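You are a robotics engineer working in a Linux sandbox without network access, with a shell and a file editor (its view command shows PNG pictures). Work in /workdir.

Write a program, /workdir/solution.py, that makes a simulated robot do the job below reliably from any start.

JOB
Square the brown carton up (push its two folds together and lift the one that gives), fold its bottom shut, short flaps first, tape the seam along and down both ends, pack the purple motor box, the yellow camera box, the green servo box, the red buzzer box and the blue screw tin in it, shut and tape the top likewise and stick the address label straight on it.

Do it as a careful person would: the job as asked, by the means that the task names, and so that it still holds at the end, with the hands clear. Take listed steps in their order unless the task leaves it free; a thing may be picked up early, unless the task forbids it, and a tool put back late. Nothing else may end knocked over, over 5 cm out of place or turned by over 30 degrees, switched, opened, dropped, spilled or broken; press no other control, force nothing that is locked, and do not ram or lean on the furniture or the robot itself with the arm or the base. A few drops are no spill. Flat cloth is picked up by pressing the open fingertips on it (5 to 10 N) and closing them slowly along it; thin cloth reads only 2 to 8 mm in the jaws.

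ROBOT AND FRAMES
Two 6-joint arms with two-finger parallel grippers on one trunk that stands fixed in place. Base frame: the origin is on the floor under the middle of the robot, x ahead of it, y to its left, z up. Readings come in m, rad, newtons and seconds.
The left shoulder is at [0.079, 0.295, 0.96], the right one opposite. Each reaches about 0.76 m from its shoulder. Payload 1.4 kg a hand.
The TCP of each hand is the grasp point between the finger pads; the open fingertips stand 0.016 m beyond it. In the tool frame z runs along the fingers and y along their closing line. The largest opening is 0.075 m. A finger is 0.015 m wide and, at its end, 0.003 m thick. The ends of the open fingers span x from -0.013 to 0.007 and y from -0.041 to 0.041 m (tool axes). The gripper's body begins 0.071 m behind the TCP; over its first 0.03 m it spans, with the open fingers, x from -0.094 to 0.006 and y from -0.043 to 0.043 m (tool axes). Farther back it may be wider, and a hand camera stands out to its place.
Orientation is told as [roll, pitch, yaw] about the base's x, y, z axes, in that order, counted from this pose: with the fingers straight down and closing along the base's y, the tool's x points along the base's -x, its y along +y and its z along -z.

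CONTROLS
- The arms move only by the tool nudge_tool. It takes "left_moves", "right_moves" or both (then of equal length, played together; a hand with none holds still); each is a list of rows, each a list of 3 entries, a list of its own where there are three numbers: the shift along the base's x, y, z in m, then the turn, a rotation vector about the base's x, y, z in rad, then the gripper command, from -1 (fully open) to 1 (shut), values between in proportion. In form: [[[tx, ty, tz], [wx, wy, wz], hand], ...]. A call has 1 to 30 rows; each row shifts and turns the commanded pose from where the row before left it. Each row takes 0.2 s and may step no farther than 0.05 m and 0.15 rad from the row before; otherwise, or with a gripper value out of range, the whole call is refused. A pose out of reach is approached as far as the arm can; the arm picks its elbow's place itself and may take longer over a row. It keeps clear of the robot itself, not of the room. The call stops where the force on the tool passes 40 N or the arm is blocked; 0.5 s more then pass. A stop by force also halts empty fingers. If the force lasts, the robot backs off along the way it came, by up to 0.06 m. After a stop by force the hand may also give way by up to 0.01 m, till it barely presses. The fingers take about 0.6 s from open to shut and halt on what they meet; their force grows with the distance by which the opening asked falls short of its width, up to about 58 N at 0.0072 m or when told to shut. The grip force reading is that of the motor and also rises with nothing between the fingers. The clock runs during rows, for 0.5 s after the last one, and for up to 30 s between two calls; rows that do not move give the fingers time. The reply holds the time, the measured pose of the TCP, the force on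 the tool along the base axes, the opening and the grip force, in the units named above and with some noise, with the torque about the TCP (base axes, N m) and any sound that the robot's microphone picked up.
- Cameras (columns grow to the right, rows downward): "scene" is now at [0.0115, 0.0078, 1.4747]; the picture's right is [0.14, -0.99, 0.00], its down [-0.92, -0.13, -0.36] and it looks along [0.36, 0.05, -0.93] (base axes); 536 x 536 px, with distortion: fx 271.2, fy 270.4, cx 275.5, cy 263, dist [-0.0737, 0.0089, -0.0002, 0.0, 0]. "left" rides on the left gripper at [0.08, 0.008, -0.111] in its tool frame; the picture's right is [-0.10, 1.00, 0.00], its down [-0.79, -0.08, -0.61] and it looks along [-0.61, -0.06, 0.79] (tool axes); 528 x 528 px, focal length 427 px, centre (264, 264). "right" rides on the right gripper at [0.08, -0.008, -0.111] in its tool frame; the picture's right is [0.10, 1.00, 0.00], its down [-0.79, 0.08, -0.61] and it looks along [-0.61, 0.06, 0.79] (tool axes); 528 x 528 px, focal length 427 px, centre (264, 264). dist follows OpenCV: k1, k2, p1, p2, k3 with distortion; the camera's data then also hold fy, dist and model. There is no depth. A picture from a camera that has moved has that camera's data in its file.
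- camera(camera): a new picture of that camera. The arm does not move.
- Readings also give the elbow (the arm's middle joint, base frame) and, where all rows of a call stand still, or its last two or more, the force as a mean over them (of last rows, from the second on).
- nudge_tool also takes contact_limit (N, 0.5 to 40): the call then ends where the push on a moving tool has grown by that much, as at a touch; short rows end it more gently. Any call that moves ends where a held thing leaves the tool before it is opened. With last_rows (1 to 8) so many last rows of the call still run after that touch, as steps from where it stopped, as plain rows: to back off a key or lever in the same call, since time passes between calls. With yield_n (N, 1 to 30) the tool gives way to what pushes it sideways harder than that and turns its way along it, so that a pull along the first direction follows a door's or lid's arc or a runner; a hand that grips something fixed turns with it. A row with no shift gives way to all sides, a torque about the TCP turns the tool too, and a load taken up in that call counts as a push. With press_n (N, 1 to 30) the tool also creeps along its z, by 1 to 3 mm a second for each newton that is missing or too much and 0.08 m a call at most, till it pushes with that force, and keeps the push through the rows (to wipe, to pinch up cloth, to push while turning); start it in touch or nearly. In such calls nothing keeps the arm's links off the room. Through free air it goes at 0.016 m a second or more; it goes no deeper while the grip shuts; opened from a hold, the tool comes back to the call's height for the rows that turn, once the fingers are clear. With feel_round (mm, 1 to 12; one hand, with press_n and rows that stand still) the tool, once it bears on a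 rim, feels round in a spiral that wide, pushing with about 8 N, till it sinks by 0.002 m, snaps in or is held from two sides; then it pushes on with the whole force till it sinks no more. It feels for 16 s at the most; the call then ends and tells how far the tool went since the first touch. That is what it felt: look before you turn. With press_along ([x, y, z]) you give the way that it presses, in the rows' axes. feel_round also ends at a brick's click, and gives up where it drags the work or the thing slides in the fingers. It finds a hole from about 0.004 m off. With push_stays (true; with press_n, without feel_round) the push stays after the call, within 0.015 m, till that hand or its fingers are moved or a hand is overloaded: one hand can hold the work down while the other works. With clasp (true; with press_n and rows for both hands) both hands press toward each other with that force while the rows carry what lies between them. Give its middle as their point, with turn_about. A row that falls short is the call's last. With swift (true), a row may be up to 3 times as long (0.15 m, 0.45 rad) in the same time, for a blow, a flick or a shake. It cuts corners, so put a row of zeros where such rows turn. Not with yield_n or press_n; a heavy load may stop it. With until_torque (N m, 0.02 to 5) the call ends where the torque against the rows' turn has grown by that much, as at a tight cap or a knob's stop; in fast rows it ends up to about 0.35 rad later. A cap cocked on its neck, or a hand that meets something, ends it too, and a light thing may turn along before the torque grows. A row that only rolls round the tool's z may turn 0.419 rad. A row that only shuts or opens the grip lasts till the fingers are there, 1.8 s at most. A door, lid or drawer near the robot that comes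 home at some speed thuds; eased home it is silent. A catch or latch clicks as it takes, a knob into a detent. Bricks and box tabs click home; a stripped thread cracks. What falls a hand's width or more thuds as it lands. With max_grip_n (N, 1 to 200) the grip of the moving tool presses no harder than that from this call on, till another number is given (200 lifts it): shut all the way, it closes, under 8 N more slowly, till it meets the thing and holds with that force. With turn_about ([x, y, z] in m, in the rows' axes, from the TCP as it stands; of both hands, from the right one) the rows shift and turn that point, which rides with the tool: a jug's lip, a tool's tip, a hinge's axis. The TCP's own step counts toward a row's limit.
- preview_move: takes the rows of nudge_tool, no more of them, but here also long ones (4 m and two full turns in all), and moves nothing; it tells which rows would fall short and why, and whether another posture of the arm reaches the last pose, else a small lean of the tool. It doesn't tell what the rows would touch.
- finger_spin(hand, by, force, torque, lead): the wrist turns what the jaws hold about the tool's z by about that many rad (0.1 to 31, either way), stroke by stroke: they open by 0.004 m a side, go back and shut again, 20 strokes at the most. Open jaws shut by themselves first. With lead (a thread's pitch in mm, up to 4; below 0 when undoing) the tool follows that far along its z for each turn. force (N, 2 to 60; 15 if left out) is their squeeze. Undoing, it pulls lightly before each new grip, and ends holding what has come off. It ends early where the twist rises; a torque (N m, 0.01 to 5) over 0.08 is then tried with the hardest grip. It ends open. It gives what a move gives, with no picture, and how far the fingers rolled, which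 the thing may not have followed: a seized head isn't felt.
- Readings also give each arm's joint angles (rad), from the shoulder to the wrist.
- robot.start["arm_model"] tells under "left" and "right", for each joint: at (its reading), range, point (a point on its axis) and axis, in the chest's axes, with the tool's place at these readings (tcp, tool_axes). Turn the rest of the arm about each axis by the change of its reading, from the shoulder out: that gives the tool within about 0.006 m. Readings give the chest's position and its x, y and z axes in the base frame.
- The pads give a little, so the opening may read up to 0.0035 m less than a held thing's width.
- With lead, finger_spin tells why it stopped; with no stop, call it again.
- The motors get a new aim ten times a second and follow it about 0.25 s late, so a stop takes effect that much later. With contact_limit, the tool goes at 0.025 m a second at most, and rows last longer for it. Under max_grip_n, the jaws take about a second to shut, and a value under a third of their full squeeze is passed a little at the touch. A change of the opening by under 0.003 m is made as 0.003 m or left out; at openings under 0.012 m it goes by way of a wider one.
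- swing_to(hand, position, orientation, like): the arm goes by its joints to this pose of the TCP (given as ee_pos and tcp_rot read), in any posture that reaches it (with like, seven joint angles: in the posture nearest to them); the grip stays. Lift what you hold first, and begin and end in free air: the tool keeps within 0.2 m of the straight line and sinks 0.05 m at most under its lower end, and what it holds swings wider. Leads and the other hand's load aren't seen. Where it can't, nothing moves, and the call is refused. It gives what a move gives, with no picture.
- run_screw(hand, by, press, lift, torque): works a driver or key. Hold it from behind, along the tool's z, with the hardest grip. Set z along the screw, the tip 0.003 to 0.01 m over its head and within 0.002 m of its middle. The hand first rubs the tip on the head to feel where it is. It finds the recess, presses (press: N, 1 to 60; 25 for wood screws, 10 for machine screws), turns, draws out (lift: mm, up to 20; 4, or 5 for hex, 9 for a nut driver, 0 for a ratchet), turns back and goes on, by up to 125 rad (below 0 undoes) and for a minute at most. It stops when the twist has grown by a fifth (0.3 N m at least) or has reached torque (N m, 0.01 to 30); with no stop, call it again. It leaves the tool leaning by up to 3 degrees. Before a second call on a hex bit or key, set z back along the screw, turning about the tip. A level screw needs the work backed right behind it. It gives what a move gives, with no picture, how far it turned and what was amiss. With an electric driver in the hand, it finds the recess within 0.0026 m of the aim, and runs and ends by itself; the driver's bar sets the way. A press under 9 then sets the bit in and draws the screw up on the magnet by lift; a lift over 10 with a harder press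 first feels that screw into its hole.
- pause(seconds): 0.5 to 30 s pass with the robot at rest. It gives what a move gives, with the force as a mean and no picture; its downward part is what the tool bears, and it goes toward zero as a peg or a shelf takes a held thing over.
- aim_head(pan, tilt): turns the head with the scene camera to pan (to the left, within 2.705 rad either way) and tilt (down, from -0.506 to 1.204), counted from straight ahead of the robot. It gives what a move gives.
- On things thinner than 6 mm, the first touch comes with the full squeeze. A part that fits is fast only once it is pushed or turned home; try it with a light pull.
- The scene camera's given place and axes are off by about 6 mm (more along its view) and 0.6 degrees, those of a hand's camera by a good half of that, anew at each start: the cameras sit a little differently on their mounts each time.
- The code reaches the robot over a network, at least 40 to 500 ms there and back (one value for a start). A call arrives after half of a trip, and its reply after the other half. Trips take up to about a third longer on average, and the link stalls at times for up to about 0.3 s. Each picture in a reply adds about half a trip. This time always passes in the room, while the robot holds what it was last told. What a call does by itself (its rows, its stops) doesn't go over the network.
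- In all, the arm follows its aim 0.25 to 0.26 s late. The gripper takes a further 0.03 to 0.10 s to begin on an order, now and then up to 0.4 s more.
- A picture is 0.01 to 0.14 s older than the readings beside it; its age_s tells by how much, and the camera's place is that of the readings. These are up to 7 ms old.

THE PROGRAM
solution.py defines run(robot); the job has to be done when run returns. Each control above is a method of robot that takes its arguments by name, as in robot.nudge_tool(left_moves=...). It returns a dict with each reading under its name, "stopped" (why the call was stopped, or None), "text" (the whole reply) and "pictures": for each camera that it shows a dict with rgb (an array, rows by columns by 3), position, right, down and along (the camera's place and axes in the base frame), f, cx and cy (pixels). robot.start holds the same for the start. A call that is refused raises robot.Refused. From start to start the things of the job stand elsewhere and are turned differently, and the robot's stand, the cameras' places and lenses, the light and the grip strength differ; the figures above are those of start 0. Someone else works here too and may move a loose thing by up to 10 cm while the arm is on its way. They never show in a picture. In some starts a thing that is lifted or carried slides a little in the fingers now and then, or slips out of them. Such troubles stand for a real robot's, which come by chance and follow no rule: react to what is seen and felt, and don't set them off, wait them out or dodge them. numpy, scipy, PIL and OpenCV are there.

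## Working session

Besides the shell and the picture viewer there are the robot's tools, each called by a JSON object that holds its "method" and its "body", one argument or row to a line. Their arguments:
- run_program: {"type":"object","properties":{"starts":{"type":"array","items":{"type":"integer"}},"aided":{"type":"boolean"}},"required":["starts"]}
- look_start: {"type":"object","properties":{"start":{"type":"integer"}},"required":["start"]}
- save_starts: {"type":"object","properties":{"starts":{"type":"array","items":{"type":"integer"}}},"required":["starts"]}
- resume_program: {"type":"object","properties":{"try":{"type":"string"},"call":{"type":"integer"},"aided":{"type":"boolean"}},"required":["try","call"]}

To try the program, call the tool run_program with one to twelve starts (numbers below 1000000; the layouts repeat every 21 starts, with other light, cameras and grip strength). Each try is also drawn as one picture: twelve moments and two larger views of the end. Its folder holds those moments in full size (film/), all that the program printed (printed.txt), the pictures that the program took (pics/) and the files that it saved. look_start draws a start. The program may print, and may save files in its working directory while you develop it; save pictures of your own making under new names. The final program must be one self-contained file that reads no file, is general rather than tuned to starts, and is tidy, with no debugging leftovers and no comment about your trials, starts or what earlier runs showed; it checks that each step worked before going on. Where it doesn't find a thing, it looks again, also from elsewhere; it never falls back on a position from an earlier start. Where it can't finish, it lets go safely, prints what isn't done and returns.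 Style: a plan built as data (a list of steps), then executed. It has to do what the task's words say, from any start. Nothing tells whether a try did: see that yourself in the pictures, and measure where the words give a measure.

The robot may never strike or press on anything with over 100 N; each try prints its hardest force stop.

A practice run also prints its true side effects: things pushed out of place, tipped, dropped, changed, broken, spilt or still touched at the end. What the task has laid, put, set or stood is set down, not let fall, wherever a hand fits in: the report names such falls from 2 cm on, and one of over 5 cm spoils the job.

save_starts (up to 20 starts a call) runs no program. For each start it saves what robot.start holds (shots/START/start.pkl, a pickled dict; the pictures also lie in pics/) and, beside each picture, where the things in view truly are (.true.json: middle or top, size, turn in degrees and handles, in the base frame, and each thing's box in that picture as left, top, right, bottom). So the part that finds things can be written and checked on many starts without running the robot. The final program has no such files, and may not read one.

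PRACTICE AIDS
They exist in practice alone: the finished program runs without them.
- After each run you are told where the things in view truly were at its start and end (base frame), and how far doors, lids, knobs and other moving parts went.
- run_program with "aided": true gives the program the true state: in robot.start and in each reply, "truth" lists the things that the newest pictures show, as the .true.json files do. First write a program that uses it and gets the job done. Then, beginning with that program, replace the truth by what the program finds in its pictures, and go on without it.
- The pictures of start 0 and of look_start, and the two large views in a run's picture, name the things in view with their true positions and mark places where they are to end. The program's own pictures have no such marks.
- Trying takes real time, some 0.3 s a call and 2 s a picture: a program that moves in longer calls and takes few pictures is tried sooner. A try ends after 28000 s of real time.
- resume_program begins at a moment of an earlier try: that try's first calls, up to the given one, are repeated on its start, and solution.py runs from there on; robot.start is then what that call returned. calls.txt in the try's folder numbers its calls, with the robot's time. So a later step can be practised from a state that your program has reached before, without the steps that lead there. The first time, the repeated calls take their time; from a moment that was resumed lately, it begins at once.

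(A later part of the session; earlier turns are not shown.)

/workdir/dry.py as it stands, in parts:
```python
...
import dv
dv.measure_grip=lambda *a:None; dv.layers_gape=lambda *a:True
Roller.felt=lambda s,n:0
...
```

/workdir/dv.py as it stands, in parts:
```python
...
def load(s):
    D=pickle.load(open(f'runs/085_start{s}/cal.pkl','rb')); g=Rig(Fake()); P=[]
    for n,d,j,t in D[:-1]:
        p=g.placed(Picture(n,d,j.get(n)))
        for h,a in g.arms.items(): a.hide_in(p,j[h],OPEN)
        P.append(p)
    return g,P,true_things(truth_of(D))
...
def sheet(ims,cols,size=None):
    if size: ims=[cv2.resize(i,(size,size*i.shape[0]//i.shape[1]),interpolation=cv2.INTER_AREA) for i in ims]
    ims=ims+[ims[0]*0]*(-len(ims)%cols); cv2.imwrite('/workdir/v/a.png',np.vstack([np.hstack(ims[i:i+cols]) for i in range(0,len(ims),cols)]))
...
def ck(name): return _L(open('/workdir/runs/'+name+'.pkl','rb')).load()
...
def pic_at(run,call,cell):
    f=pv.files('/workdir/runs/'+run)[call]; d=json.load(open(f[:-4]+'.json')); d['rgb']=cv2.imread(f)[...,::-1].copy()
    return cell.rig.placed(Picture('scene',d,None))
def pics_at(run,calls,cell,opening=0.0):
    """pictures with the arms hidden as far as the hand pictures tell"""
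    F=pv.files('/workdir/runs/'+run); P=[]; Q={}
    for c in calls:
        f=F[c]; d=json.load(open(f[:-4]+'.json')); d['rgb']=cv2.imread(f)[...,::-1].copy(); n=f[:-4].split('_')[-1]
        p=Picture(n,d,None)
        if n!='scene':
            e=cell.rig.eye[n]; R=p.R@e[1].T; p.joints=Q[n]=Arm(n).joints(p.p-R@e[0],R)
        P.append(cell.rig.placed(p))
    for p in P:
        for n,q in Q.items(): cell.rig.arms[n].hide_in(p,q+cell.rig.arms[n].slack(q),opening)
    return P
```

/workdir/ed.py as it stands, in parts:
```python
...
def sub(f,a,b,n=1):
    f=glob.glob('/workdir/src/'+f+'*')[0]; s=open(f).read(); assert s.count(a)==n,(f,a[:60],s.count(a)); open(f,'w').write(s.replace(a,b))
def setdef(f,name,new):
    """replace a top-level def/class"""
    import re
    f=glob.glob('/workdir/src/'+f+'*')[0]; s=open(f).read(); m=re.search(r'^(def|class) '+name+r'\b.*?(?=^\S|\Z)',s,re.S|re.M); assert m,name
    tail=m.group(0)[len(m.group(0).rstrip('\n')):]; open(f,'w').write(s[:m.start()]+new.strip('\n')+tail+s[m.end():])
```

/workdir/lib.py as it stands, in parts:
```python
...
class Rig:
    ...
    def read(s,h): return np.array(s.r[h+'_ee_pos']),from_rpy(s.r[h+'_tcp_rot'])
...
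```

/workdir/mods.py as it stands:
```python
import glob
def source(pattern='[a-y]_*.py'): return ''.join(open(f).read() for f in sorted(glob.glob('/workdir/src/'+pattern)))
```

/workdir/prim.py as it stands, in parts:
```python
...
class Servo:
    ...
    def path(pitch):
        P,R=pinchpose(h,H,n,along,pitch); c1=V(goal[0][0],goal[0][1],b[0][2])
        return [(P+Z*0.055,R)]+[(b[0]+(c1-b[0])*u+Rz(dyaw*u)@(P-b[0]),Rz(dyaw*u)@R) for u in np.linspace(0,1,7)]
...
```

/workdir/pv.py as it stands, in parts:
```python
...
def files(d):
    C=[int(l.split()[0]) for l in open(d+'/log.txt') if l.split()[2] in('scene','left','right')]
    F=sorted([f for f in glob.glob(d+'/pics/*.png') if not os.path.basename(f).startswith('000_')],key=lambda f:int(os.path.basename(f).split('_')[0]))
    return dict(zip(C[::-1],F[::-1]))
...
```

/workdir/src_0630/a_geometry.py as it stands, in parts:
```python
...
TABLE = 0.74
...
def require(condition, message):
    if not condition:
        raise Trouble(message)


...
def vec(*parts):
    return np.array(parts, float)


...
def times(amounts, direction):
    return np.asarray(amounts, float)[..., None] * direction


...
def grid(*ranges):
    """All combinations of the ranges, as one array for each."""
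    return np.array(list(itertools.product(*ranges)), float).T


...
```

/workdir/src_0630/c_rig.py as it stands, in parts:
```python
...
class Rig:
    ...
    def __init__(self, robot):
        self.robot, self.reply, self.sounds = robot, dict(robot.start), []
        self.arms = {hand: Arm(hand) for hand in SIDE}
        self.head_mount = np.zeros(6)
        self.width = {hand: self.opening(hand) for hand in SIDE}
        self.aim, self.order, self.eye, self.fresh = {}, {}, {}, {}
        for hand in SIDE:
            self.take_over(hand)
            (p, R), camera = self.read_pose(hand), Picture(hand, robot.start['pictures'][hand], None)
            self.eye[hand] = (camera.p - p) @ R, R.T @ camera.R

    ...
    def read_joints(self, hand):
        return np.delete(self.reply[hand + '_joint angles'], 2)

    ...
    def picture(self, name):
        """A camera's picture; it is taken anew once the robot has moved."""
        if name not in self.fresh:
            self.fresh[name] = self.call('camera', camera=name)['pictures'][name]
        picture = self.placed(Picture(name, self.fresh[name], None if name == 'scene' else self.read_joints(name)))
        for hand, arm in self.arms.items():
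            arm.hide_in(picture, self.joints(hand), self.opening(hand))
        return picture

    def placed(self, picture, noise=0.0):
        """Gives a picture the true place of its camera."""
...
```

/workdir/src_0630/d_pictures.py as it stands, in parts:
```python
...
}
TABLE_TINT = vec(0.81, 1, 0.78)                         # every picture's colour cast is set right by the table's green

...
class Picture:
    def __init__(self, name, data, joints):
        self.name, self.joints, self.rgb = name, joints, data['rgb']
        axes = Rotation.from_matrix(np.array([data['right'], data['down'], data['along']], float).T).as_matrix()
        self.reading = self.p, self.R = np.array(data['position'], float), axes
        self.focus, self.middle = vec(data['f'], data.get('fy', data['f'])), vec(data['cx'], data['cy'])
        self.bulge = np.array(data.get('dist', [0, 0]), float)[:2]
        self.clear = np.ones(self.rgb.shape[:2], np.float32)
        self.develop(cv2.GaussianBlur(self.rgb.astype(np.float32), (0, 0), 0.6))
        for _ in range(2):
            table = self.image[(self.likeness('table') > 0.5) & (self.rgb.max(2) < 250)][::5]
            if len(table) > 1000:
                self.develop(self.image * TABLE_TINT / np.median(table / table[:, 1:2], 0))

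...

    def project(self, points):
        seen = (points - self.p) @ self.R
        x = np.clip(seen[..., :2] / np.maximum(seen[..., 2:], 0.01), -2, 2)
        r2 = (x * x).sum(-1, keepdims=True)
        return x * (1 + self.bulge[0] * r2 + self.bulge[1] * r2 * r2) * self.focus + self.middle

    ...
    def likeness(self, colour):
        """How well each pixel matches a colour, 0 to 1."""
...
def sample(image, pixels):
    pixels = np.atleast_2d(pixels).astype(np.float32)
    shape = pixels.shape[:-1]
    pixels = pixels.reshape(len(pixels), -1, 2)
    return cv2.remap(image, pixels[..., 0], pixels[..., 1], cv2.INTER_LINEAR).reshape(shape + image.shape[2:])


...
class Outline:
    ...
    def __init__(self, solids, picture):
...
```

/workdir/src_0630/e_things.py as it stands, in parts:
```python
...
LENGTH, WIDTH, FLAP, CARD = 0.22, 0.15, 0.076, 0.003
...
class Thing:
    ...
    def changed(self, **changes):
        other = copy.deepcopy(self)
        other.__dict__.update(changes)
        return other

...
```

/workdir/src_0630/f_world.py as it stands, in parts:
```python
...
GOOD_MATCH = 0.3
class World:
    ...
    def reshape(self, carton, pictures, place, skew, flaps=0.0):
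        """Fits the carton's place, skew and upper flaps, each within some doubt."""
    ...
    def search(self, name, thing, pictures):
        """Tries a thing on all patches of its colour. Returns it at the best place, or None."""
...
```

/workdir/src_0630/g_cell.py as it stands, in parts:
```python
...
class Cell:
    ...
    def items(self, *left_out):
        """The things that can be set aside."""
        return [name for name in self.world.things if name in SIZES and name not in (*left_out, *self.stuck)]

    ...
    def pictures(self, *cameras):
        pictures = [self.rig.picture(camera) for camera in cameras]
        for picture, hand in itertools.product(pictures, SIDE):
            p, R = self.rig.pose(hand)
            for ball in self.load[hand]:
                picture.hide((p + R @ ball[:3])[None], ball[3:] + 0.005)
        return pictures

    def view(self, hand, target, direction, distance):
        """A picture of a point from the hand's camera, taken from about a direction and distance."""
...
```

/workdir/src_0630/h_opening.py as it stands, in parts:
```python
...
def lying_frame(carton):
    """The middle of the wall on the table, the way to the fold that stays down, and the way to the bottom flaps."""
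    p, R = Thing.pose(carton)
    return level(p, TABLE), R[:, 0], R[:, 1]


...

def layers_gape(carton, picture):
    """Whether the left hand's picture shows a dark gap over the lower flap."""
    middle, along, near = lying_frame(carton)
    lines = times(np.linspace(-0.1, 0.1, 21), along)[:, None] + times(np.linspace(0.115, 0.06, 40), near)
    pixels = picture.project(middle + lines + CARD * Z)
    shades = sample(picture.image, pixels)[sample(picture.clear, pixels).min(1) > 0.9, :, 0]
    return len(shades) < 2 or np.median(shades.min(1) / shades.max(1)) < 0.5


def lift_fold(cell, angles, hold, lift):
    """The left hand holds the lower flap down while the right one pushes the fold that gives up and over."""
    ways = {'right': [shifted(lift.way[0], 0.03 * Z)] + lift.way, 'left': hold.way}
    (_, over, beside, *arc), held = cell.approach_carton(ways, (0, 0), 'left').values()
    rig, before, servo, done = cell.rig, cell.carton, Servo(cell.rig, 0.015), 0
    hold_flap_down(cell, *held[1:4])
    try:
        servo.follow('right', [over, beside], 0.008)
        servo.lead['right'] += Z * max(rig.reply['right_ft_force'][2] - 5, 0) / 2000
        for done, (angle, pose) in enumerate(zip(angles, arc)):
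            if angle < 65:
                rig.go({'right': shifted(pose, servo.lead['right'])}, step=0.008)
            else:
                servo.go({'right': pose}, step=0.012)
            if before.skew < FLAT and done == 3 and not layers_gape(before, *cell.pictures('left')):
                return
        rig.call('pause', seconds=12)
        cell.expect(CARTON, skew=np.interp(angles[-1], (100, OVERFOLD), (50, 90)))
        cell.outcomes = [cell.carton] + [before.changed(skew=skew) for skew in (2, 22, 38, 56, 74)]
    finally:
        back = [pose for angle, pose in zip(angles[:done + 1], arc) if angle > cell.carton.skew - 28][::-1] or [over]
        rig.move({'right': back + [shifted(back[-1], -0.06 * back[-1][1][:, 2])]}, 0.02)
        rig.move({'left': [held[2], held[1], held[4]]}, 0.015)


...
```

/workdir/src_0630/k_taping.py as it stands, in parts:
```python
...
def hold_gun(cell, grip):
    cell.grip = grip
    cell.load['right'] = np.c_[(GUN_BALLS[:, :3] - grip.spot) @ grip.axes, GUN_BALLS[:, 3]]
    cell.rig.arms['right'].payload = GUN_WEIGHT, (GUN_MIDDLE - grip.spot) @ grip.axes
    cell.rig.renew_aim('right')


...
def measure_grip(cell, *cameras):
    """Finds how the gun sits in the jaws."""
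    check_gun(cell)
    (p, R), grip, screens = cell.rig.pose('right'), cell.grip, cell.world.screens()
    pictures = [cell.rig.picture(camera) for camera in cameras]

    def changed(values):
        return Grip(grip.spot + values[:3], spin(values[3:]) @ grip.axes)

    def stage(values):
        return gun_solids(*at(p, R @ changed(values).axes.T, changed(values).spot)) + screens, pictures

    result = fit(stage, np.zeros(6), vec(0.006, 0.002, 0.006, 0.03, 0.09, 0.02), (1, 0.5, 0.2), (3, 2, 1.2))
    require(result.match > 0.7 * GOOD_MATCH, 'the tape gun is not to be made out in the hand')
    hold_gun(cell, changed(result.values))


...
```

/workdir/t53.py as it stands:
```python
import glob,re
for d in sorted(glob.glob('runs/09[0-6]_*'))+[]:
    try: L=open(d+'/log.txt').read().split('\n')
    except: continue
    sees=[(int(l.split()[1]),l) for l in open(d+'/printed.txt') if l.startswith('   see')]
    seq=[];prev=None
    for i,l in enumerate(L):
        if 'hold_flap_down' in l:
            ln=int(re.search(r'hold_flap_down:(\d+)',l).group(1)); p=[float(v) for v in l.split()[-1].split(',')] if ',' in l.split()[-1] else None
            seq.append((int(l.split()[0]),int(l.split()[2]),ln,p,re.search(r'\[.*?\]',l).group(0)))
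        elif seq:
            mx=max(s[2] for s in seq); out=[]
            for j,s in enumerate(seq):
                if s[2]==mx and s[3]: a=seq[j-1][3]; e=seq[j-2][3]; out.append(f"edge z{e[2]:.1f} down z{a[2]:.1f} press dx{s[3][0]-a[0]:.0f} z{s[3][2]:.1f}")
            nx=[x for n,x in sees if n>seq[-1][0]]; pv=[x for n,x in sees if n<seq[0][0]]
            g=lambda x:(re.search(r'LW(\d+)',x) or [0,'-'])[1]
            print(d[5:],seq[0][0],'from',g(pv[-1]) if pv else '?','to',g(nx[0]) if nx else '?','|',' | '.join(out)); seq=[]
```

View /workdir/v/a.png

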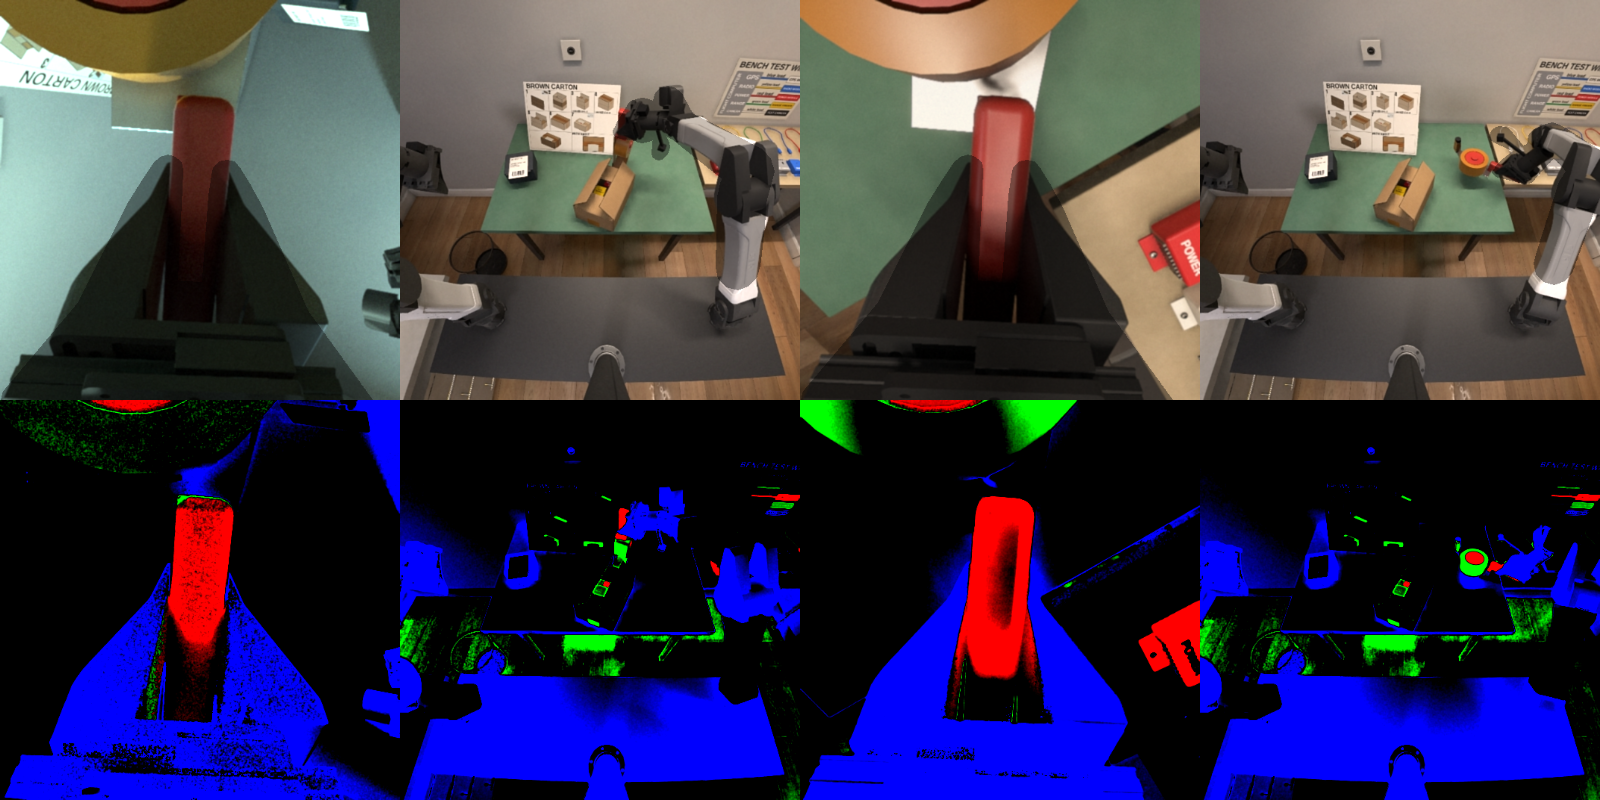

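```bash
cd /workdir; grep -m32 "see\|T " runs/099_start28/printed.txt | cut -c1-130; python t53.py >/dev/null; sed -i 's/09\[0-6\]_/099_/' t53.py; python t53.py; cat src/j_packing.py
```

```text
   see 47 mine 0.552,0.135,73 sk2 fl[0 0 0 0] | true [0.553, 0.138] 73 
   see 92 mine 0.560,0.148,73 sk2 fl[0 0 0 0] | true [0.561, 0.151] 73 
   see 136 mine 0.571,0.156,71 sk2 fl[0 0 0 0] | true [0.571, 0.159] 71 
   see 180 mine 0.577,0.166,72 sk2 fl[0 0 0 0] | true [0.578, 0.168] 72 
   see 224 mine 0.590,0.175,70 sk2 fl[0 0 0 0] | true [0.59, 0.178] 70 
   see 252 mine 0.602,0.184,69 sk2 fl[0 0 0 0] | true [0.602, 0.186] 69 
   see 296 mine 0.621,0.238,70 sk2 fl[0 0 0 0] | true [0.621, 0.241] 70 
   see 340 mine 0.642,0.292,72 sk2 fl[0 0 0 0] | true [0.643, 0.295] 72 BB1
   T 340 no room because of the purple motor box ['square_up:1744', 'plan_opening:1575']
   see 356 mine 0.642,0.292,72 sk2 fl[0 0 0 0] | true [0.643, 0.295] 72 BB1
   see 400 mine 0.648,0.293,73 sk2 fl[0 0 0 0] | true [0.648, 0.295] 73 
   T 400 no room because of the green servo box and the purple motor box ['square_up:1747', 'slide_carton:1673', 'need_room:1294']
   see 432 mine 0.648,0.293,73 sk2 fl[0 0 0 0] | true [0.648, 0.295] 73 
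   see 447 mine 0.483,0.124,87 sk2 fl[0 0 0 0] | true [0.485, 0.126] 87 LW2
   see 478 mine 0.486,0.137,89 sk85 fl[0 0 0 0] | true [0.486, 0.139] 89 BW95
   see 501 mine 0.485,0.136,89 sk92 fl[0 0 0 0] | true [0.486, 0.139] 89 BW88
   see 501 mine 0.485,0.136,89 sk92 fl[0 0 0 0] | true [0.486, 0.139] 89 BW88
   see 512 mine 0.454,0.038,91 sk96 fl[-2  1 -1  2] | true 0.454,0.041,0.861,89 up-1.00 RW84 LW84
   see 512 mine 0.454,0.038,91 sk96 fl[-2  1 -1  2] | true 0.454,0.041,0.861,89 up-1.00 RW84 LW84
   see 512 mine 0.453,0.037,91 sk97 fl[-2  0  0  7] | true 0.454,0.041,0.861,89 up-1.00 RW84 LW84
   see 537 mine 0.447,0.048,88 sk93 fl[ -2 103  -2   6] | true 0.449,0.051,0.861,87 up-1.00 RW87 LB105 FB-1 BB-2
   see 562 mine 0.450,0.037,88 sk93 fl[-3 91 -2 93] | true 0.452,0.040,0.861,87 up-1.00 RW87 LB93 FB-1 RB95
   see 582 mine 0.450,0.037,88 sk93 fl[-3 92 -2 94] | true 0.452,0.040,0.861,88 up-1.00 RW87 LW87 LB93 FB-1 RB95
   see 593 mine 0.484,-0.006,157 sk91 fl[-3 92  0 90] | true 0.485,-0.004,0.862,156 up-1.00 BW92 LW88 BB-2 LB93
   see 593 mine 0.484,-0.006,157 sk91 fl[-3 92  0 90] | true 0.485,-0.004,0.862,156 up-1.00 BW92 LW88 BB-2 LB93
   see 611 mine 0.486,-0.007,157 sk92 fl[44 93 46 90] | true 0.487,-0.006,0.862,156 up-1.00 BW93 LW87 FB46 LB93 BB45
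   see 611 mine 0.486,-0.007,157 sk92 fl[44 93 46 90] | true 0.487,-0.006,0.862,156 up-1.00 BW93 LW87 FB46 LB93 BB45
   see 694 mine 0.473,0.002,157 sk92 fl[84 93 85 90] | true 0.475,0.004,0.862,156 up-1.00 BW92 LW88 LB93 FB90 BB90
   see 713 mine 0.457,0.012,158 sk89 fl[1 1 2 1] | true 0.462,0.014,0.788,-21 up1.00 BT2 FT2
   see 713 mine 0.458,0.011,158 sk87 fl[1 0 2 3] | true 0.462,0.014,0.788,-21 up1.00 BT2 FT2
   see 724 mine 0.443,0.019,92 sk87 fl[ 2  0 -1  3] | true 0.445,0.022,0.787,-88 up1.00 LT1 RW88 LW88
   see 724 mine 0.443,0.019,92 sk88 fl[ 2  0 -1  3] | true 0.445,0.022,0.787,-88 up1.00 LT1 RW88 LW88
099_start24 67 from - to 49 | edge z7.8 down z3.6 press dx-2 z1.9
099_start24 146 from - to 92 | edge z11.0 down z3.4 press dx0 z1.6
099_start26 66 from 2 to 39 | edge z7.3 down z2.3 press dx-0 z0.7
099_start26 145 from - to - | edge z11.9 down z2.8 press dx-1 z0.3
099_start27 50 from - to 50 | edge z8.5 down z2.6 press dx-1 z1.4
099_start27 144 from - to 92 | edge z12.0 down z3.3 press dx-1 z1.5
099_start28 51 from - to - | edge z7.0 down z2.6 press dx-9 z-4.1 | edge z8.1 down z2.6 press dx-7 z-4.2 | edge z8.9 down z1.3 press dx-6 z-4.8
099_start28 96 from - to - | edge z6.6 down z5.8 press dx-1 z3.9 | edge z7.2 down z0.9 press dx-7 z-4.3 | edge z7.9 down z1.9 press dx-6 z-4.2
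099_start28 140 from - to - | edge z6.9 down z1.4 press dx-8 z-4.4 | edge z9.2 down z0.9 press dx-6 z-4.5 | edge z8.5 down z1.4 press dx-7 z-3.9
099_start28 184 from - to - | edge z8.7 down z5.1 press dx-1 z4.0 | edge z6.4 down z2.4 press dx-10 z-4.8 | edge z6.5 down z1.1 press dx-8 z-3.9
099_start28 228 from - to - | edge z6.6 down z5.6 press dx-2 z3.7
099_start28 256 from - to - | edge z7.2 down z5.7 press dx-12 z-4.5 | edge z8.3 down z1.4 press dx-9 z-4.9 | edge z9.8 down z1.4 press dx-8 z-4.6
099_start28 300 from - to - | edge z6.8 down z1.5 press dx-9 z-4.5 | edge z9.2 down z2.1 press dx-9 z-4.9 | edge z9.3 down z0.2 press dx-7 z-4.9
099_start28 360 from - to - | edge z7.5 down z2.0 press dx-6 z-5.3 | edge z8.2 down z3.0 press dx-9 z-5.1 | edge z8.1 down z2.6 press dx-8 z-5.1
099_start28 451 from 2 to - | edge z6.7 down z2.0 press dx-2 z-0.8
099_start28 482 from - to - | edge z10.9 down z3.1 press dx-3 z-0.9

# ---------------------------------------------------------------------------------------------------------------------
# Picking the things up, setting them aside and packing them
# ---------------------------------------------------------------------------------------------------------------------

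# The hand that packs a thing, its place in the carton (to the left, ahead) and how far the hand may lean there. The
# places leave room for the short flaps to be folded far in.
Slot = namedtuple('Slot', 'hand left ahead leans')
SLOTS = {TIN: Slot('right', 0.085, 0, (36, 50)), RED: Slot('left', -0.068, 0, (25, 40)),
         GREEN: Slot('right', 0.027, 0.027, (12, 25)), YELLOW: Slot('right', -0.018, 0.027, (5, 12)),
         PURPLE: Slot('left', 0, -0.028, (5, 15))}
FLOOR = TABLE + 0.0065
Grasp = namedtuple('Grasp', 'choice pitch width')
Held = namedtuple('Held', 'name item width pose way')   # its pose in the tool frame, and the way it was taken by


def grasps(item, awkward=False):
    """Ways to take a thing from above: groups of (facing, pitch, offset from its middle, width between the jaws).
    For packing, an oblong thing is taken by its ends, so that it comes to lie across the carton."""
    pitches = range(-15 * awkward, 56, 5)
    if item.round:
        return [(*options(range(0, 360, 15), pitches, [0]), item.size[0])]
    groups = ((90, 270), *item.size[:2]), ((0, 180), *item.size[1::-1])
    return [(*options(item.place[2] + vec(*turns), pitches, vec(0, 1, -1)[:1 + 2 * awkward] * (depth / 2 - 0.011)), width)
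            for turns, width, depth in groups[:1 + int(awkward or item.size[0] == item.size[1])]]


def grasp_poses(item, facing, pitch, offset, heights):
    point = level(item.place, TABLE + max(item.size[2] - 0.012, 0.02)) + times(offset, heading(facing))
    return point + times(heights, Z), tool(leaning(heading(facing), pitch), -heading(facing))


def plan_grasp(cell, name):
    """The best grasp from which a thing can be lowered into its slot."""
    item, slot, found = cell.world[name], SLOTS[name], []
    for (facing, pitch, offset, width), slack in itertools.product(grasps(item), (0.02, 0.013)):
        mismatch = np.abs(pitch - np.clip(pitch, *slot.leans))
        cost = 0.006 * mismatch + 0.001 * np.abs(pitch - np.mean(slot.leans)) + 9 * (mismatch > 25) - 15 * slack
        poses = grasp_poses(item, facing, pitch, offset, vec(0.06, 0.03, 0))
        choice = cell.choose(slot.hand, poses, width + slack, cost, (name, BENCH), room=0.008)
        if choice.way and mismatch[choice.index] <= 25:
            found.append(Grasp(choice, pitch[choice.index, 0], width + slack))
    return max(found, key=lambda grasp: grasp.choice.score, default=None)


def pick(cell, name, hand, way, width):
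    """Takes a thing by way of three waypoints and lifts it."""
    rig = cell.rig
    cell.travel(hand, way[0], width)
    way = cell.confirm(name, way, hand, 'scene')
    Servo(rig).follow(hand, [way[1], way[2], way[2]])
    item = cell.world[name]
    if np.abs(rig.jaws(hand, 0, max_grip_n=20) - item.size).min() > 0.006:
        rig.jaws(hand, width)
        rig.move({hand: way[0]}, 0.02)
        raise Trouble(f'the fingers missed the {name}')
    (p, R), (centre, axes) = rig.pose(hand), cell.world.things.pop(name).pose()
    spot = (centre - p) @ R * vec(1, 0, 1)
    cell.load[hand] = np.array([np.r_[spot, norm(item.size) / 2 - 0.008]])
    cell.held[hand] = Held(name, item, rig.opening(hand), (spot, R.T @ axes), way)
    with carrying(cell, hand):
        rig.go({hand: way[0]}, step=0.02)


@contextlib.contextmanager
def carrying(cell, hand):
    """Watches over the thing in a hand. If it gets lost on the way, it has to be looked for afresh."""
    held = cell.held[hand]
    try:
        yield
    finally:
        if cell.rig.opening(hand) < held.width - 0.008:
            cell.load[hand], cell.world.things[held.name] = NO_LOAD, cell.held.pop(hand).item
            cell.lost.add(held.name)
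            raise Trouble(f'the {held.name} slipped out of the fingers')


def set_down(cell, hand, way, into=None):
    """Lowers the thing in a hand along some waypoints, opens the jaws a little and comes back the same way."""
    servo = Servo(cell.rig)
    with carrying(cell, hand):
        cell.travel(hand, way[0])
        way = cell.confirm(into, way, 'scene') if into else way
        for pose in way:
            servo.go({hand: pose}, step=0.015)
            require(cell.rig.opening(hand) > cell.held[hand].width - 0.008, 'the hand is empty')
    cell.rig.jaws(hand, cell.held.pop(hand).width + 0.012)
    cell.load[hand] = NO_LOAD
    cell.rig.go({hand: [shifted(pose, servo.lead[hand]) for pose in way[-2::-1]]}, step=0.02)


def free_places(cell, name, keep_out):
    """Places on the table for a thing, the best first: near, clear of all else, and outside the work's area."""
    item, world = cell.world[name], cell.world
    points = grid(np.arange(0.28, 0.66, 0.015), np.arange(-0.5, 0.5, 0.015), [TABLE + item.height]).T
    points = points[(world[BENCH].room(points) > 0.035) & (norm(points - item.pose()[0]) < 0.3)]
    gap = box_gaps(points[:, None], 0.03, world.boxes(name, BENCH)).min(1)
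    if keep_out:
        gap = np.minimum(gap, (norm(points[:, None] - keep_out[0]) - keep_out[1]).min(1) - 0.022)
    middle = level(work_spot(cell, TAPING_SPOT), points[0, 2])
    cost = (0.3 * norm(points - item.pose()[0]) + 2 * np.maximum(0.04 - gap, 0)
            + 2 * np.maximum(0.21 - norm(points - middle), 0)
            + np.maximum(0.04 - box_gaps(points[:, None], 0.03, (cell.gun_rest or world[GUN]).boxes()).min(1), 0))
    return points[gap > 0.012][np.argsort(cost[gap > 0.012])]


def set_aside(cell, name, keep_out=None):
    """Moves a thing to a free place, turned so that it can be packed from there. Returns whether there was a way."""
    item, world, home = cell.world[name], cell.world, cell.rig.arms[SLOTS[name].hand].home
    blocked = None
    for point in free_places(cell, name, keep_out)[:120:3]:
        moved = item.changed(place=level(point, bearing(point - home) + 90))
        cell.world = world.having({name: moved})
        later = plan_grasp(cell, name)
        cell.world = world
        if not later or later.choice.blockers:
            continue
        found, period = [], 180 if item.size[0] > item.size[1] else 90
        for (facing, pitch, offset, width), hand, slack in itertools.product(grasps(item, True), SIDE, (0.02, 0.013)):
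            turn = wrap(moved.place[2] - item.place[2], period) * (not item.round)
            poses = zip(grasp_poses(item, facing, pitch, offset, vec(0.06, 0.03, 0)),
                        grasp_poses(moved, facing + turn, pitch, offset, vec(0.06, 0.02, 0.001)))
            poses = [np.concatenate([np.broadcast_to(part, (len(pitch), 3) + part.shape[2:]) for part in pair], 1)
                     for pair in poses]
            cost = 0.002 * np.abs(pitch) + 12 * np.abs(offset) - 15 * slack
            choice = cell.choose(hand, poses, width + slack, cost, (name, BENCH), room=0.008)
            found.append((choice, width + slack))
        choice, width = max(found, key=lambda pair: pair[0].score)
        if choice.way and not choice.blockers:
            break
        blocked = blocked or choice.blockers and choice
    else:
        if blocked:
            raise InTheWay(blocked.blockers, blocked.swept)
        return False
    pick(cell, name, choice.hand, choice.way[:3], width)
    set_down(cell, choice.hand, choice.way[3:])
    cell.world.things[name] = moved
    return True


def plan_descent(cell, name, grasp):
    """Waypoints that lower the thing in the hand into its slot."""
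    slot, carton = SLOTS[name], cell.carton
    (_, item, width, held, _), left = cell.held[slot.hand], carton.side(Y)[2]
    ahead, inwards = away(left), -left * SIDE[slot.hand]
    lean, extra = options(np.linspace(*slot.leans, 4), range(0, 41, 8))
    u = vec(1, 0.75, 0.5, 0.25, 0.1, 0)
    R = about(np.cross(-Z, ahead), 7 * slot.ahead / 0.027) @ tool(leaning(inwards, lean), -inwards)
    corners = held[0] + grid(*((-h, h) for h in item.size / 2 * (0.85, 0.85, 1) ** np.int_(item.round))).T @ held[1].T
    drop = apply(R[:, :, None], corners)[..., 2].min(-1)
    middle = level(carton.place) + left * slot.left + ahead * slot.ahead
    p = level(middle - apply(R, held[0])) + times(FLOOR + 0.001 - drop, Z)
    p = p + times(u, 0.165 * Z - 0.6 * slot.ahead * ahead)
    outwards = heading(bearing(middle - cell.rig.arms[slot.hand].home))
    R = about(np.cross(outwards, Z), extra * np.maximum(2 * u - 1, 0)) @ R
    walls = [plate._replace(half=plate.half - 0.004) for plate in carton.boxes()]
    cost = 0.006 * np.abs(lean - grasp.pitch) + 0.002 * extra
    return best_of(cell.choose(slot.hand, (p, R), width + 0.004, cost, (CARTON, BENCH), walls, room=0.008)).way


def in_carton(cell, name, pictures):
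    """Whether pictures show a thing's colour inside the carton."""
    item, (p, R) = Item(name), cell.carton.pose()
    points = level(p, FLOOR + 0.8 * item.size[2]) + grid(np.arange(-0.104, 0.105, 0.004),
                                                         np.arange(-0.068, 0.069, 0.004), [0]).T @ R.T
    for picture in pictures:
        shown = points[sample(picture.likeness(item.colour) * picture.clear, picture.project(points)[:, None])[:, 0] > 0.5]
        for plate in cell.carton.solids():
            shown = shown[entry(plate.corners, picture.p, shown - picture.p) > 1]
        if len(shown) * 0.004 ** 2 > 0.15 * item.area:
            return True
    return False


def make_graspable(cell, name):
    """Sets a thing down where the packing hand can take it; if it stands too near the carton, that goes away first."""
    if not set_aside(cell, name):
        carton = cell.carton
        drag(cell, carton.place + 0.06 * unit(level(carton.place - cell.world[name].place)))
        cell.look(CARTON, name)
        require(set_aside(cell, name, carton.surroundings(0.03)), f'the {name} cannot be taken')
    cell.look(name)


def is_packed(cell, name, closely):
    """Looks for a thing in the carton: with the head, and closely with a hand as well."""
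    cell.park()
    if in_carton(cell, name, cell.pictures('scene')):
        return True
    views = (cell.view(hand, cell.carton.pose()[0], 0.1 * X - 0.25 * SIDE[hand] * Y - Z, 0.3) for hand in SIDE)
    return closely and any(in_carton(cell, name, [view]) for view in views)


def pack(cell, name):
    hand = SLOTS[name].hand
    cell.look(CARTON)
    if not is_packed(cell, name, name in cell.lost):
        cell.look(name)
        if not plan_grasp(cell, name):
            make_graspable(cell, name)
        slide_to(cell, PACKING_SPOT, 2)
        require(grasp := plan_grasp(cell, name), f'the {name} cannot be taken')
        item = cell.world[name]
        pick(cell, name, hand, best_of(grasp.choice).way, grasp.width)
        set_down(cell, hand, plan_descent(cell, name, grasp), CARTON)
        if not in_carton(cell, name, cell.pictures(hand, 'scene')) and not is_packed(cell, name, True):
            cell.world.things[name] = item
            cell.lost.add(name)
            raise Trouble(f'the {name} is not in the carton')
    cell.world.things.pop(name, None)
    cell.lost.discard(name)
```

```bash
cd /workdir; cat > t60.py <<'E'
from dv import *
import glob,re
ims=[]
for d in sorted(glob.glob('runs/09[5-9]_*')):
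    if not os.path.exists(d+'/log.txt'): continue
    L=[l.split() for l in open(d+'/log.txt')]; sees=[(int(l.split()[1]),l) for l in open(d+'/printed.txt') if l.startswith('   see')]
    for l in L:
        if l[2]=='left' and 'lift_fold' in l[3] and 'confirm' not in l[3]:
            n=int(l[0]); pv_=max(k for k,_ in sees if k<n); nx=[x for k,x in sees if k>n]
            if not nx: continue
            ok=int(re.search(r'sk(\d+)',nx[0])[1])>10
            cell,_,T=ck(d[5:]+f'/c{pv_}'); p=pics_at(d[5:],[n],cell)[0]
            middle,along,near=lying_frame(cell.carton)
            lines=times(np.linspace(-0.1,0.1,21),along)[:,None]+times(np.linspace(0.115,0.06,40),near); px=p.project(middle+lines+CARD*Z)
            sh=sample(p.image,px)[sample(p.clear,px).min(1)>0.9,:,0]
            print(d[5:],n,ok,len(sh),*( [f'{np.median(sh.min(1)/sh.max(1)):.2f}',f'dark share {np.median((sh<0.5*sh.max(1,keepdims=True)).mean(1)):.2f}',f'far half {np.median(sh[:,20:].mean(1)):.2f}'] if len(sh) else []))
            im=np.clip(p.image[...,::-1]*235,0,255).astype(np.uint8).copy()
            for q in px[:,::13].reshape(-1,2): cv2.circle(im,tuple(int(v) for v in q),2,(255,0,255),-1)
            cv2.putText(im,f'{d[14:]} {n} {ok}',(5,40),0,1.3,(255,255,255),3); ims.append(im)
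sheet(ims,7,220)
E
python t60.py
```

```text
095_start21 119 True 5 0.07 dark share 0.72 far half 0.46
095_start25 212 False 5 0.94 dark share 0.00 far half 0.92
095_start25 249 False 5 0.89 dark share 0.00 far half 0.93
095_start25 286 False 5 0.84 dark share 0.00 far half 0.94
095_start25 323 False 5 0.89 dark share 0.00 far half 0.93Traceback (most recent call last):
  File "/workdir/t60.py", line 11, in <module>
    ok=int(re.search(r'sk(\d+)',nx[0])[1])>10
           ~~~~~~~~~~~~~~~~~~~~~~~~~~~^^^
TypeError: 'NoneType' object is not subscriptable
```

View /workdir/v/a.png

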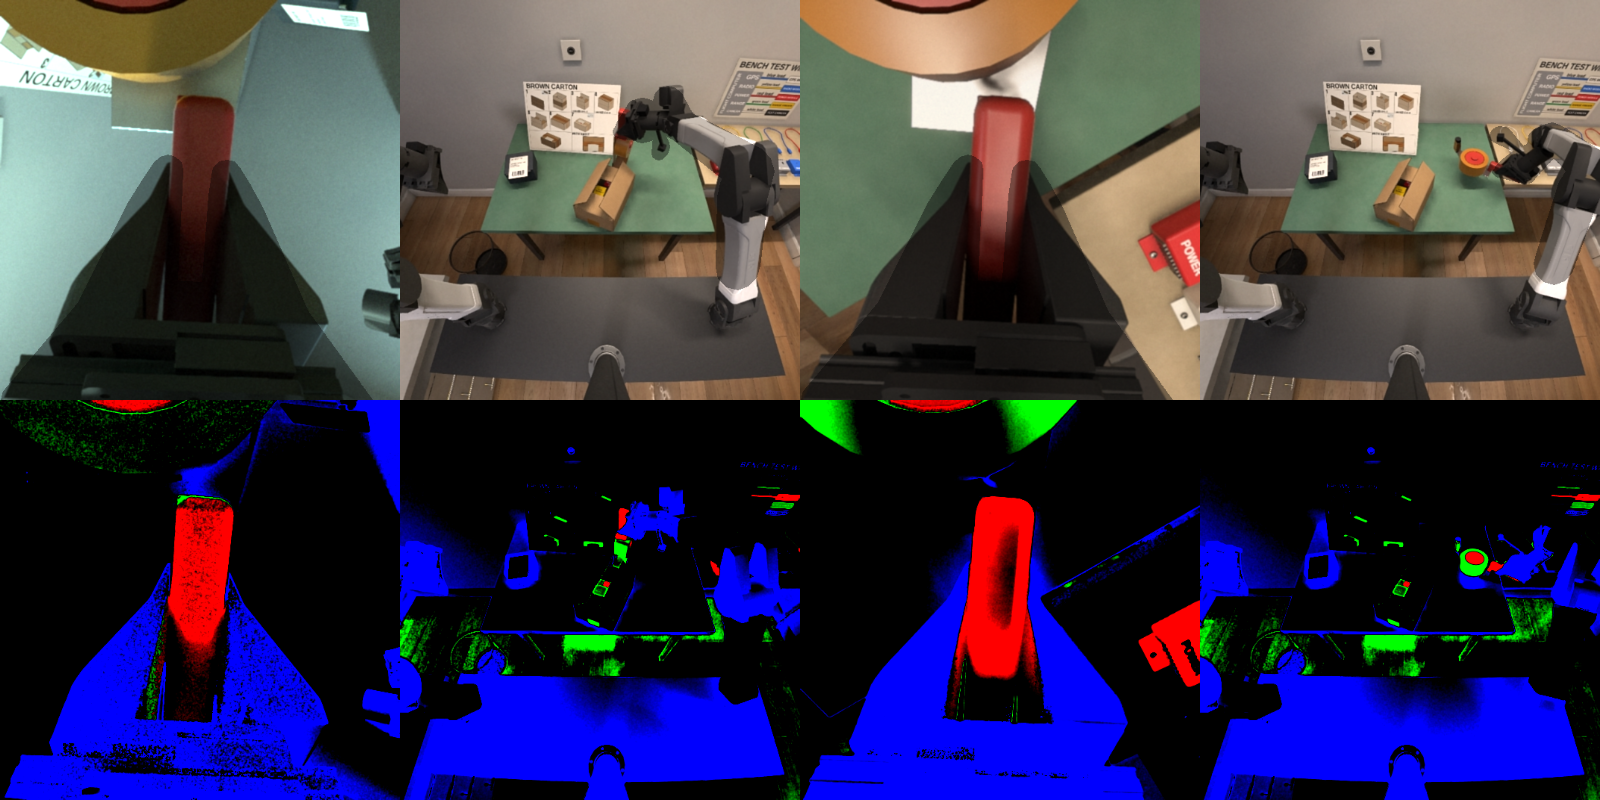

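```bash
cd /workdir; sed -i 's/if not nx: continue/if not nx or "_start25" in d or not re.search(r"sk(\\d+)",nx[0]): continue/' t60.py; python t60.py
```

```text
095_start21 119 True 5 0.07 dark share 0.72 far half 0.46
095_start33 94 True 5 0.14 dark share 0.55 far half 0.81
095_start40 126 True 5 0.04 dark share 0.65 far half 0.67
096_start23 78 True 6 0.03 dark share 0.61 far half 0.72
096_start29 78 True 5 0.12 dark share 0.30 far half 0.76
096_start46 96 True 4 0.18 dark share 0.30 far half 0.89
096_start54 81 False 6 0.10 dark share 0.12 far half 0.96
096_start54 125 False 6 0.10 dark share 0.17 far half 0.95
096_start54 169 True 6 0.13 dark share 0.34 far half 0.90
099_start24 80 True 5 0.07 dark share 0.60 far half 0.78
099_start26 79 True 4 0.09 dark share 0.49 far half 0.65
099_start27 63 True 5 0.05 dark share 0.62 far half 0.66
099_start28 80 False 5 0.08 dark share 0.10 far half 0.86
099_start28 125 False 5 0.10 dark share 0.12 far half 0.86
099_start28 169 False 5 0.13 dark share 0.07 far half 0.85
099_start28 213 False 5 0.09 dark share 0.15 far half 0.86
099_start28 241 False 5 0.06 dark share 0.15 far half 0.85
099_start28 285 False 5 0.01 dark share 0.25 far half 0.83
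099_start28 329 False 6 0.34 dark share 0.06 far half 0.77
099_start28 389 False 7 0.06 dark share 0.07 far half 0.90
099_start28 464 True 5 0.07 dark share 0.72 far half 0.47
```

View /workdir/v/a.png

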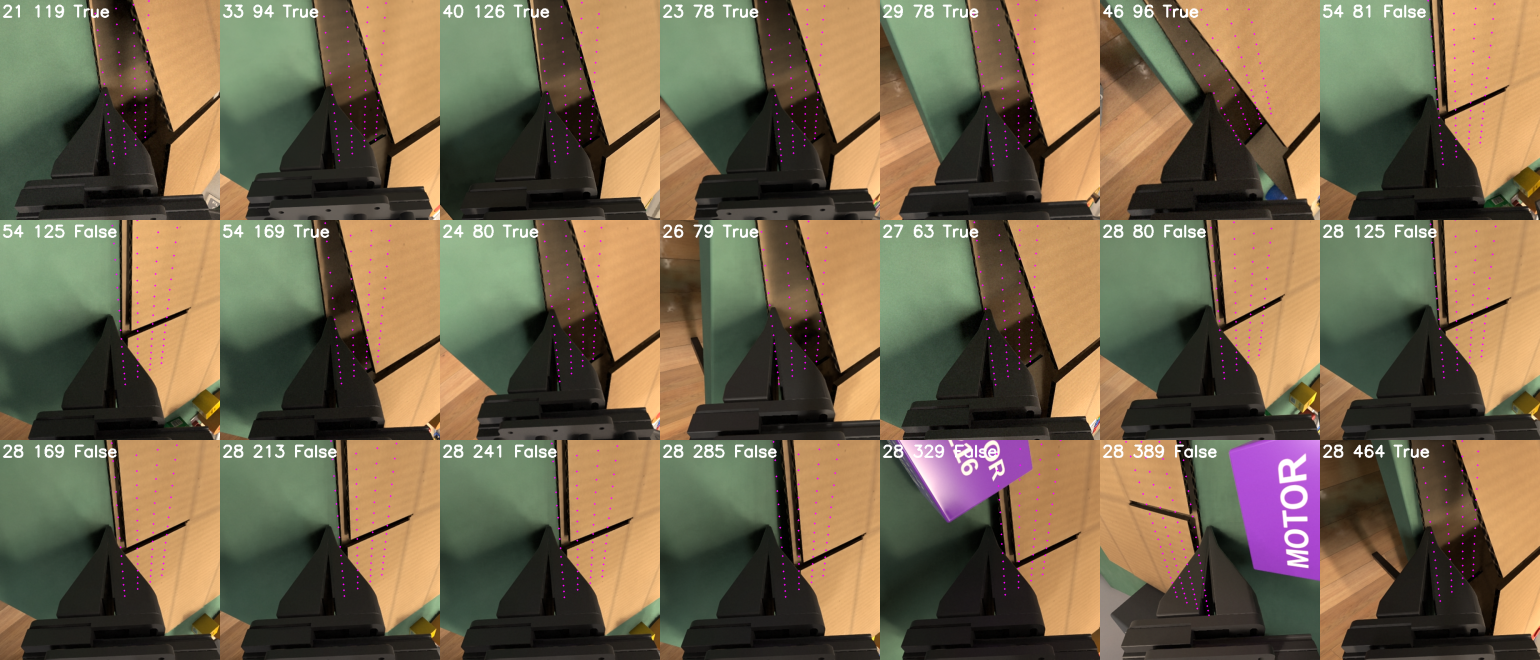

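```bash
cd /workdir; cat > t.py <<'E'
from ed import *
setdef('h','layers_gape','''
def gap_share(carton, picture):
    """How much of the lower flap the left hand's picture shows in the shade of the upper layer."""
    middle, along, near = lying_frame(carton)
    lines = times(np.linspace(-0.1, 0.1, 21), along)[:, None] + times(np.linspace(0.12, 0.04, 50), near)
    pixels = picture.project(middle + lines + CARD * Z)
    pixels = pixels[sample(picture.clear, pixels).min(1) > 0.9]
    if len(pixels) < 2:
        return 1.0
    red, green, _ = np.moveaxis(sample(picture.image, pixels), 2, 0)
    return np.median(((red < 0.8 * np.percentile(red, 95)) & (red > 1.15 * green)).mean(1))
''')
sub('h',"not layers_gape(before, *cell.pictures('left')):","gap_share(before, *cell.pictures('left')) < 0.22:")
# white balance
sub('d',"def __init__(self, name, data, joints):","def __init__(self, name, data, joints, gains=1.0):")
s=open('src/d_pictures.py').read(); a=s.index("        self.develop(cv2.GaussianBlur"); b=s.index("    def project")
s=s[:a]+'''        self.develop(gains)

    def develop(self, gains):
        image = cv2.GaussianBlur(self.rgb.astype(np.float32), (0, 0), 0.6) * np.float32(gains)
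        self.image, self.gains = image / np.percentile(image.max(2)[::2, ::2], 97).astype(np.float32), gains
        self.hsv, self.maps = cv2.cvtColor(self.image, cv2.COLOR_RGB2HSV), {}

    def balance(self):
        """Sets the colour cast right by the table's green, if enough of the table is in view."""
        points = grid(np.arange(0.36, 0.8, 0.01), np.arange(-0.4, 0.4, 0.01), [TABLE]).T
        pixels = self.project(points[(points - self.p) @ self.R[:, 2] > 0.05])[:, None]
        for _ in range(2 * (len(pixels) > 0)):
            bare = (sample(self.likeness('table'), pixels) > 0.5) & (sample(self.rgb, pixels).max(2) < 250)
            table = sample(self.image, pixels)[bare]
            if len(table) > 300:
                self.develop(self.gains * TABLE_TINT / np.median(table / table[:, 1:2], 0))
        return self.gains

'''+s[b:]
s=s.replace("TABLE_TINT = vec(0.81, 1, 0.78)                         # every picture's colour cast is set right by the table's green","TABLE_TINT = vec(0.81, 1, 0.78)")
open('src/d_pictures.py','w').write(s)
sub('c',"""        picture = self.placed(Picture(name, self.fresh[name], None if name == 'scene' else self.read_joints(name)))
""","""        joints = None if name == 'scene' else self.read_joints(name)
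        picture = self.placed(Picture(name, self.fresh[name], joints, self.gains.get(name, 1.0)))
        self.gains[name] = picture.balance()
""")
sub('c',"self.aim, self.order, self.eye, self.fresh = {}, {}, {}, {}","self.aim, self.order, self.eye, self.fresh, self.gains = {}, {}, {}, {}, {}")
sub('k',"""    require(result.match > 0.7 * GOOD_MATCH, 'the tape gun is not to be made out in the hand')
    hold_gun(cell, changed(result.values))""","""    if result.match > 0.7 * GOOD_MATCH:
        hold_gun(cell, changed(result.values))""")
s=open('dv.py').read().replace("return cell.rig.placed(Picture('scene',d,None))","p=cell.rig.placed(Picture('scene',d,None)); p.balance(); return p").replace("P.append(cell.rig.placed(p))","P.append(cell.rig.placed(p)); p.balance()"); open('dv.py','w').write(s)
s=open('dry.py').read().replace("dv.layers_gape=lambda *a:True","dv.gap_share=lambda *a:1"); open('dry.py','w').write(s)
s=open('t60.py').read().replace("print(d[5:],n,ok,len(sh),","print(d[5:],n,ok,f'{gap_share(cell.carton,p):.2f}',p.gains);0 and print(d[5:],n,ok,len(sh),"); open('t60.py','w').write(s)
E
python t.py; python t60.py; cat > t61.py <<'E'
from dv import *
for run in ('099_start26','096_start23','096_start29'):
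    cell,_,T=ck(run+'/s0'); F=pv.files('/workdir/runs/'+run); G={}; H={}
    for c in sorted(F)[::2]:
        n=F[c][:-4].split('_')[-1]; d=json.load(open(F[c][:-4]+'.json')); d['rgb']=cv2.imread(F[c])[...,::-1].copy(); p=Picture(n,d,None,G.get(n,1.0)); g=p.balance()
        H.setdefault(n,[]).append(np.ones(3)*g if g is not G.get(n) else np.full(3,np.nan)); G[n]=g
    for n,h in H.items(): h=np.array(h); print(run,n,len(h),'kept',np.isnan(h[:,0]).sum(),'min',np.nanmin(h,0),'max',np.nanmax(h,0))
E
python t61.py
```

```text
095_start21 119 True 0.57 1.0
095_start33 94 True 0.39 1.0
095_start40 126 True 0.52 1.0
096_start23 78 True 0.16 1.0
096_start29 78 True 0.02 1.0
096_start46 96 True 0.28 1.0
096_start54 81 False 0.10 1.0
096_start54 125 False 0.08 1.0
096_start54 169 True 0.28 1.0
099_start24 80 True 0.24 1.0
099_start26 79 True 0.48 1.0
099_start27 63 True 0.52 1.0
099_start28 80 False 0.10 1.0
099_start28 125 False 0.10 1.0
099_start28 169 False 0.08 1.0
099_start28 213 False 0.10 1.0
099_start28 241 False 0.10 1.0
099_start28 285 False 0.10 1.0
099_start28 329 False 0.06 1.0
099_start28 389 False 0.08 1.0
099_start28 464 True 0.61 1.0
099_start26 scene 45 kept 0 min [1.0202 1.     0.9954] max [1.0282 1.     1.004 ]
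099_start26 left 9 kept 2 min [0.9955 1.     1.0104] max [1.0077 1.     1.0211]
099_start26 right 26 kept 10 min [1.1076 1.     0.932 ] max [1.1269 1.     0.9463]
096_start23 scene 9 kept 0 min [1.1032 1.     0.9196] max [1.1127 1.     0.9267]
096_start23 left 6 kept 2 min [1.0584 1.     0.9068] max [1.0782 1.     0.9211]
096_start23 right 7 kept 2 min [1.0113 1.     0.9394] max [1.0351 1.     0.9561]
096_start29 scene 13 kept 0 min [1.0869 1.     0.8803] max [1.0926 1.     0.8856]
096_start29 left 9 kept 1 min [1.0626 1.     0.8804] max [1.0995 1.     0.8926]
096_start29 right 10 kept 0 min [1.0621 1.     0.8913] max [1.0775 1.     0.899 ]
```

```bash
cd /workdir; cat > t.py <<'E'
from ed import *
setdef('h','gap_share','''
def layers_gape(carton, picture):
    """Whether the left hand's picture shows the dark edge of the upper layer well apart from that of the lower one."""
    middle, along, near = lying_frame(carton)
    out = np.linspace(0.125, 0.03, 96)
    pixels = picture.project(middle + times(np.linspace(-0.1, 0.1, 21), along)[:, None] + times(out, near) + CARD * Z)
    pixels = pixels[sample(picture.clear, pixels).min(1) > 0.9]
    if len(pixels) < 2:
        return True
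    red, green, _ = np.moveaxis(sample(picture.image, pixels), 2, 0)
    lower = out[np.argmax(red > green, 1)]
    upper = np.where(red < 0.5 * np.percentile(red, 95), out, 1).min(1)
    return np.median(lower - upper) > 0.018
''')
sub('h',"gap_share(before, *cell.pictures('left')) < 0.22:","not layers_gape(before, *cell.pictures('left')):")
s=open('dry.py').read().replace("dv.gap_share=lambda *a:1","dv.layers_gape=lambda *a:True"); open('dry.py','w').write(s)
s=open('t60.py').read().replace("f'{gap_share(cell.carton,p):.2f}'","f'{span(cell.carton,p):.3f}'").replace("ims=[]","import inspect;ims=[];src=open('src/h_opening.py').read();exec(src[src.index('def layers_gape'):src.index('def lift_fold')].replace('layers_gape','span').replace(' > 0.018',''))"); open('t60.py','w').write(s)
E
python t.py; python t60.py
```

```text
095_start21 119 True 0.053 1.0
095_start33 94 True 0.039 1.0
095_start40 126 True 0.040 1.0
096_start23 78 True 0.040 1.0
096_start29 78 True 0.037 1.0
096_start46 96 True 0.024 1.0
096_start54 81 False 0.008 1.0
096_start54 125 False 0.009 1.0
096_start54 169 True 0.026 1.0
099_start24 80 True 0.041 1.0
099_start26 79 True 0.039 1.0
099_start27 63 True 0.043 1.0
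099_start28 80 False 0.009 1.0
099_start28 125 False 0.009 1.0
099_start28 169 False 0.008 1.0
099_start28 213 False 0.009 1.0
099_start28 241 False 0.008 1.0
099_start28 285 False 0.011 1.0
099_start28 329 False -0.432 1.0
099_start28 389 False 0.009 1.0
099_start28 464 True 0.049 1.0
```

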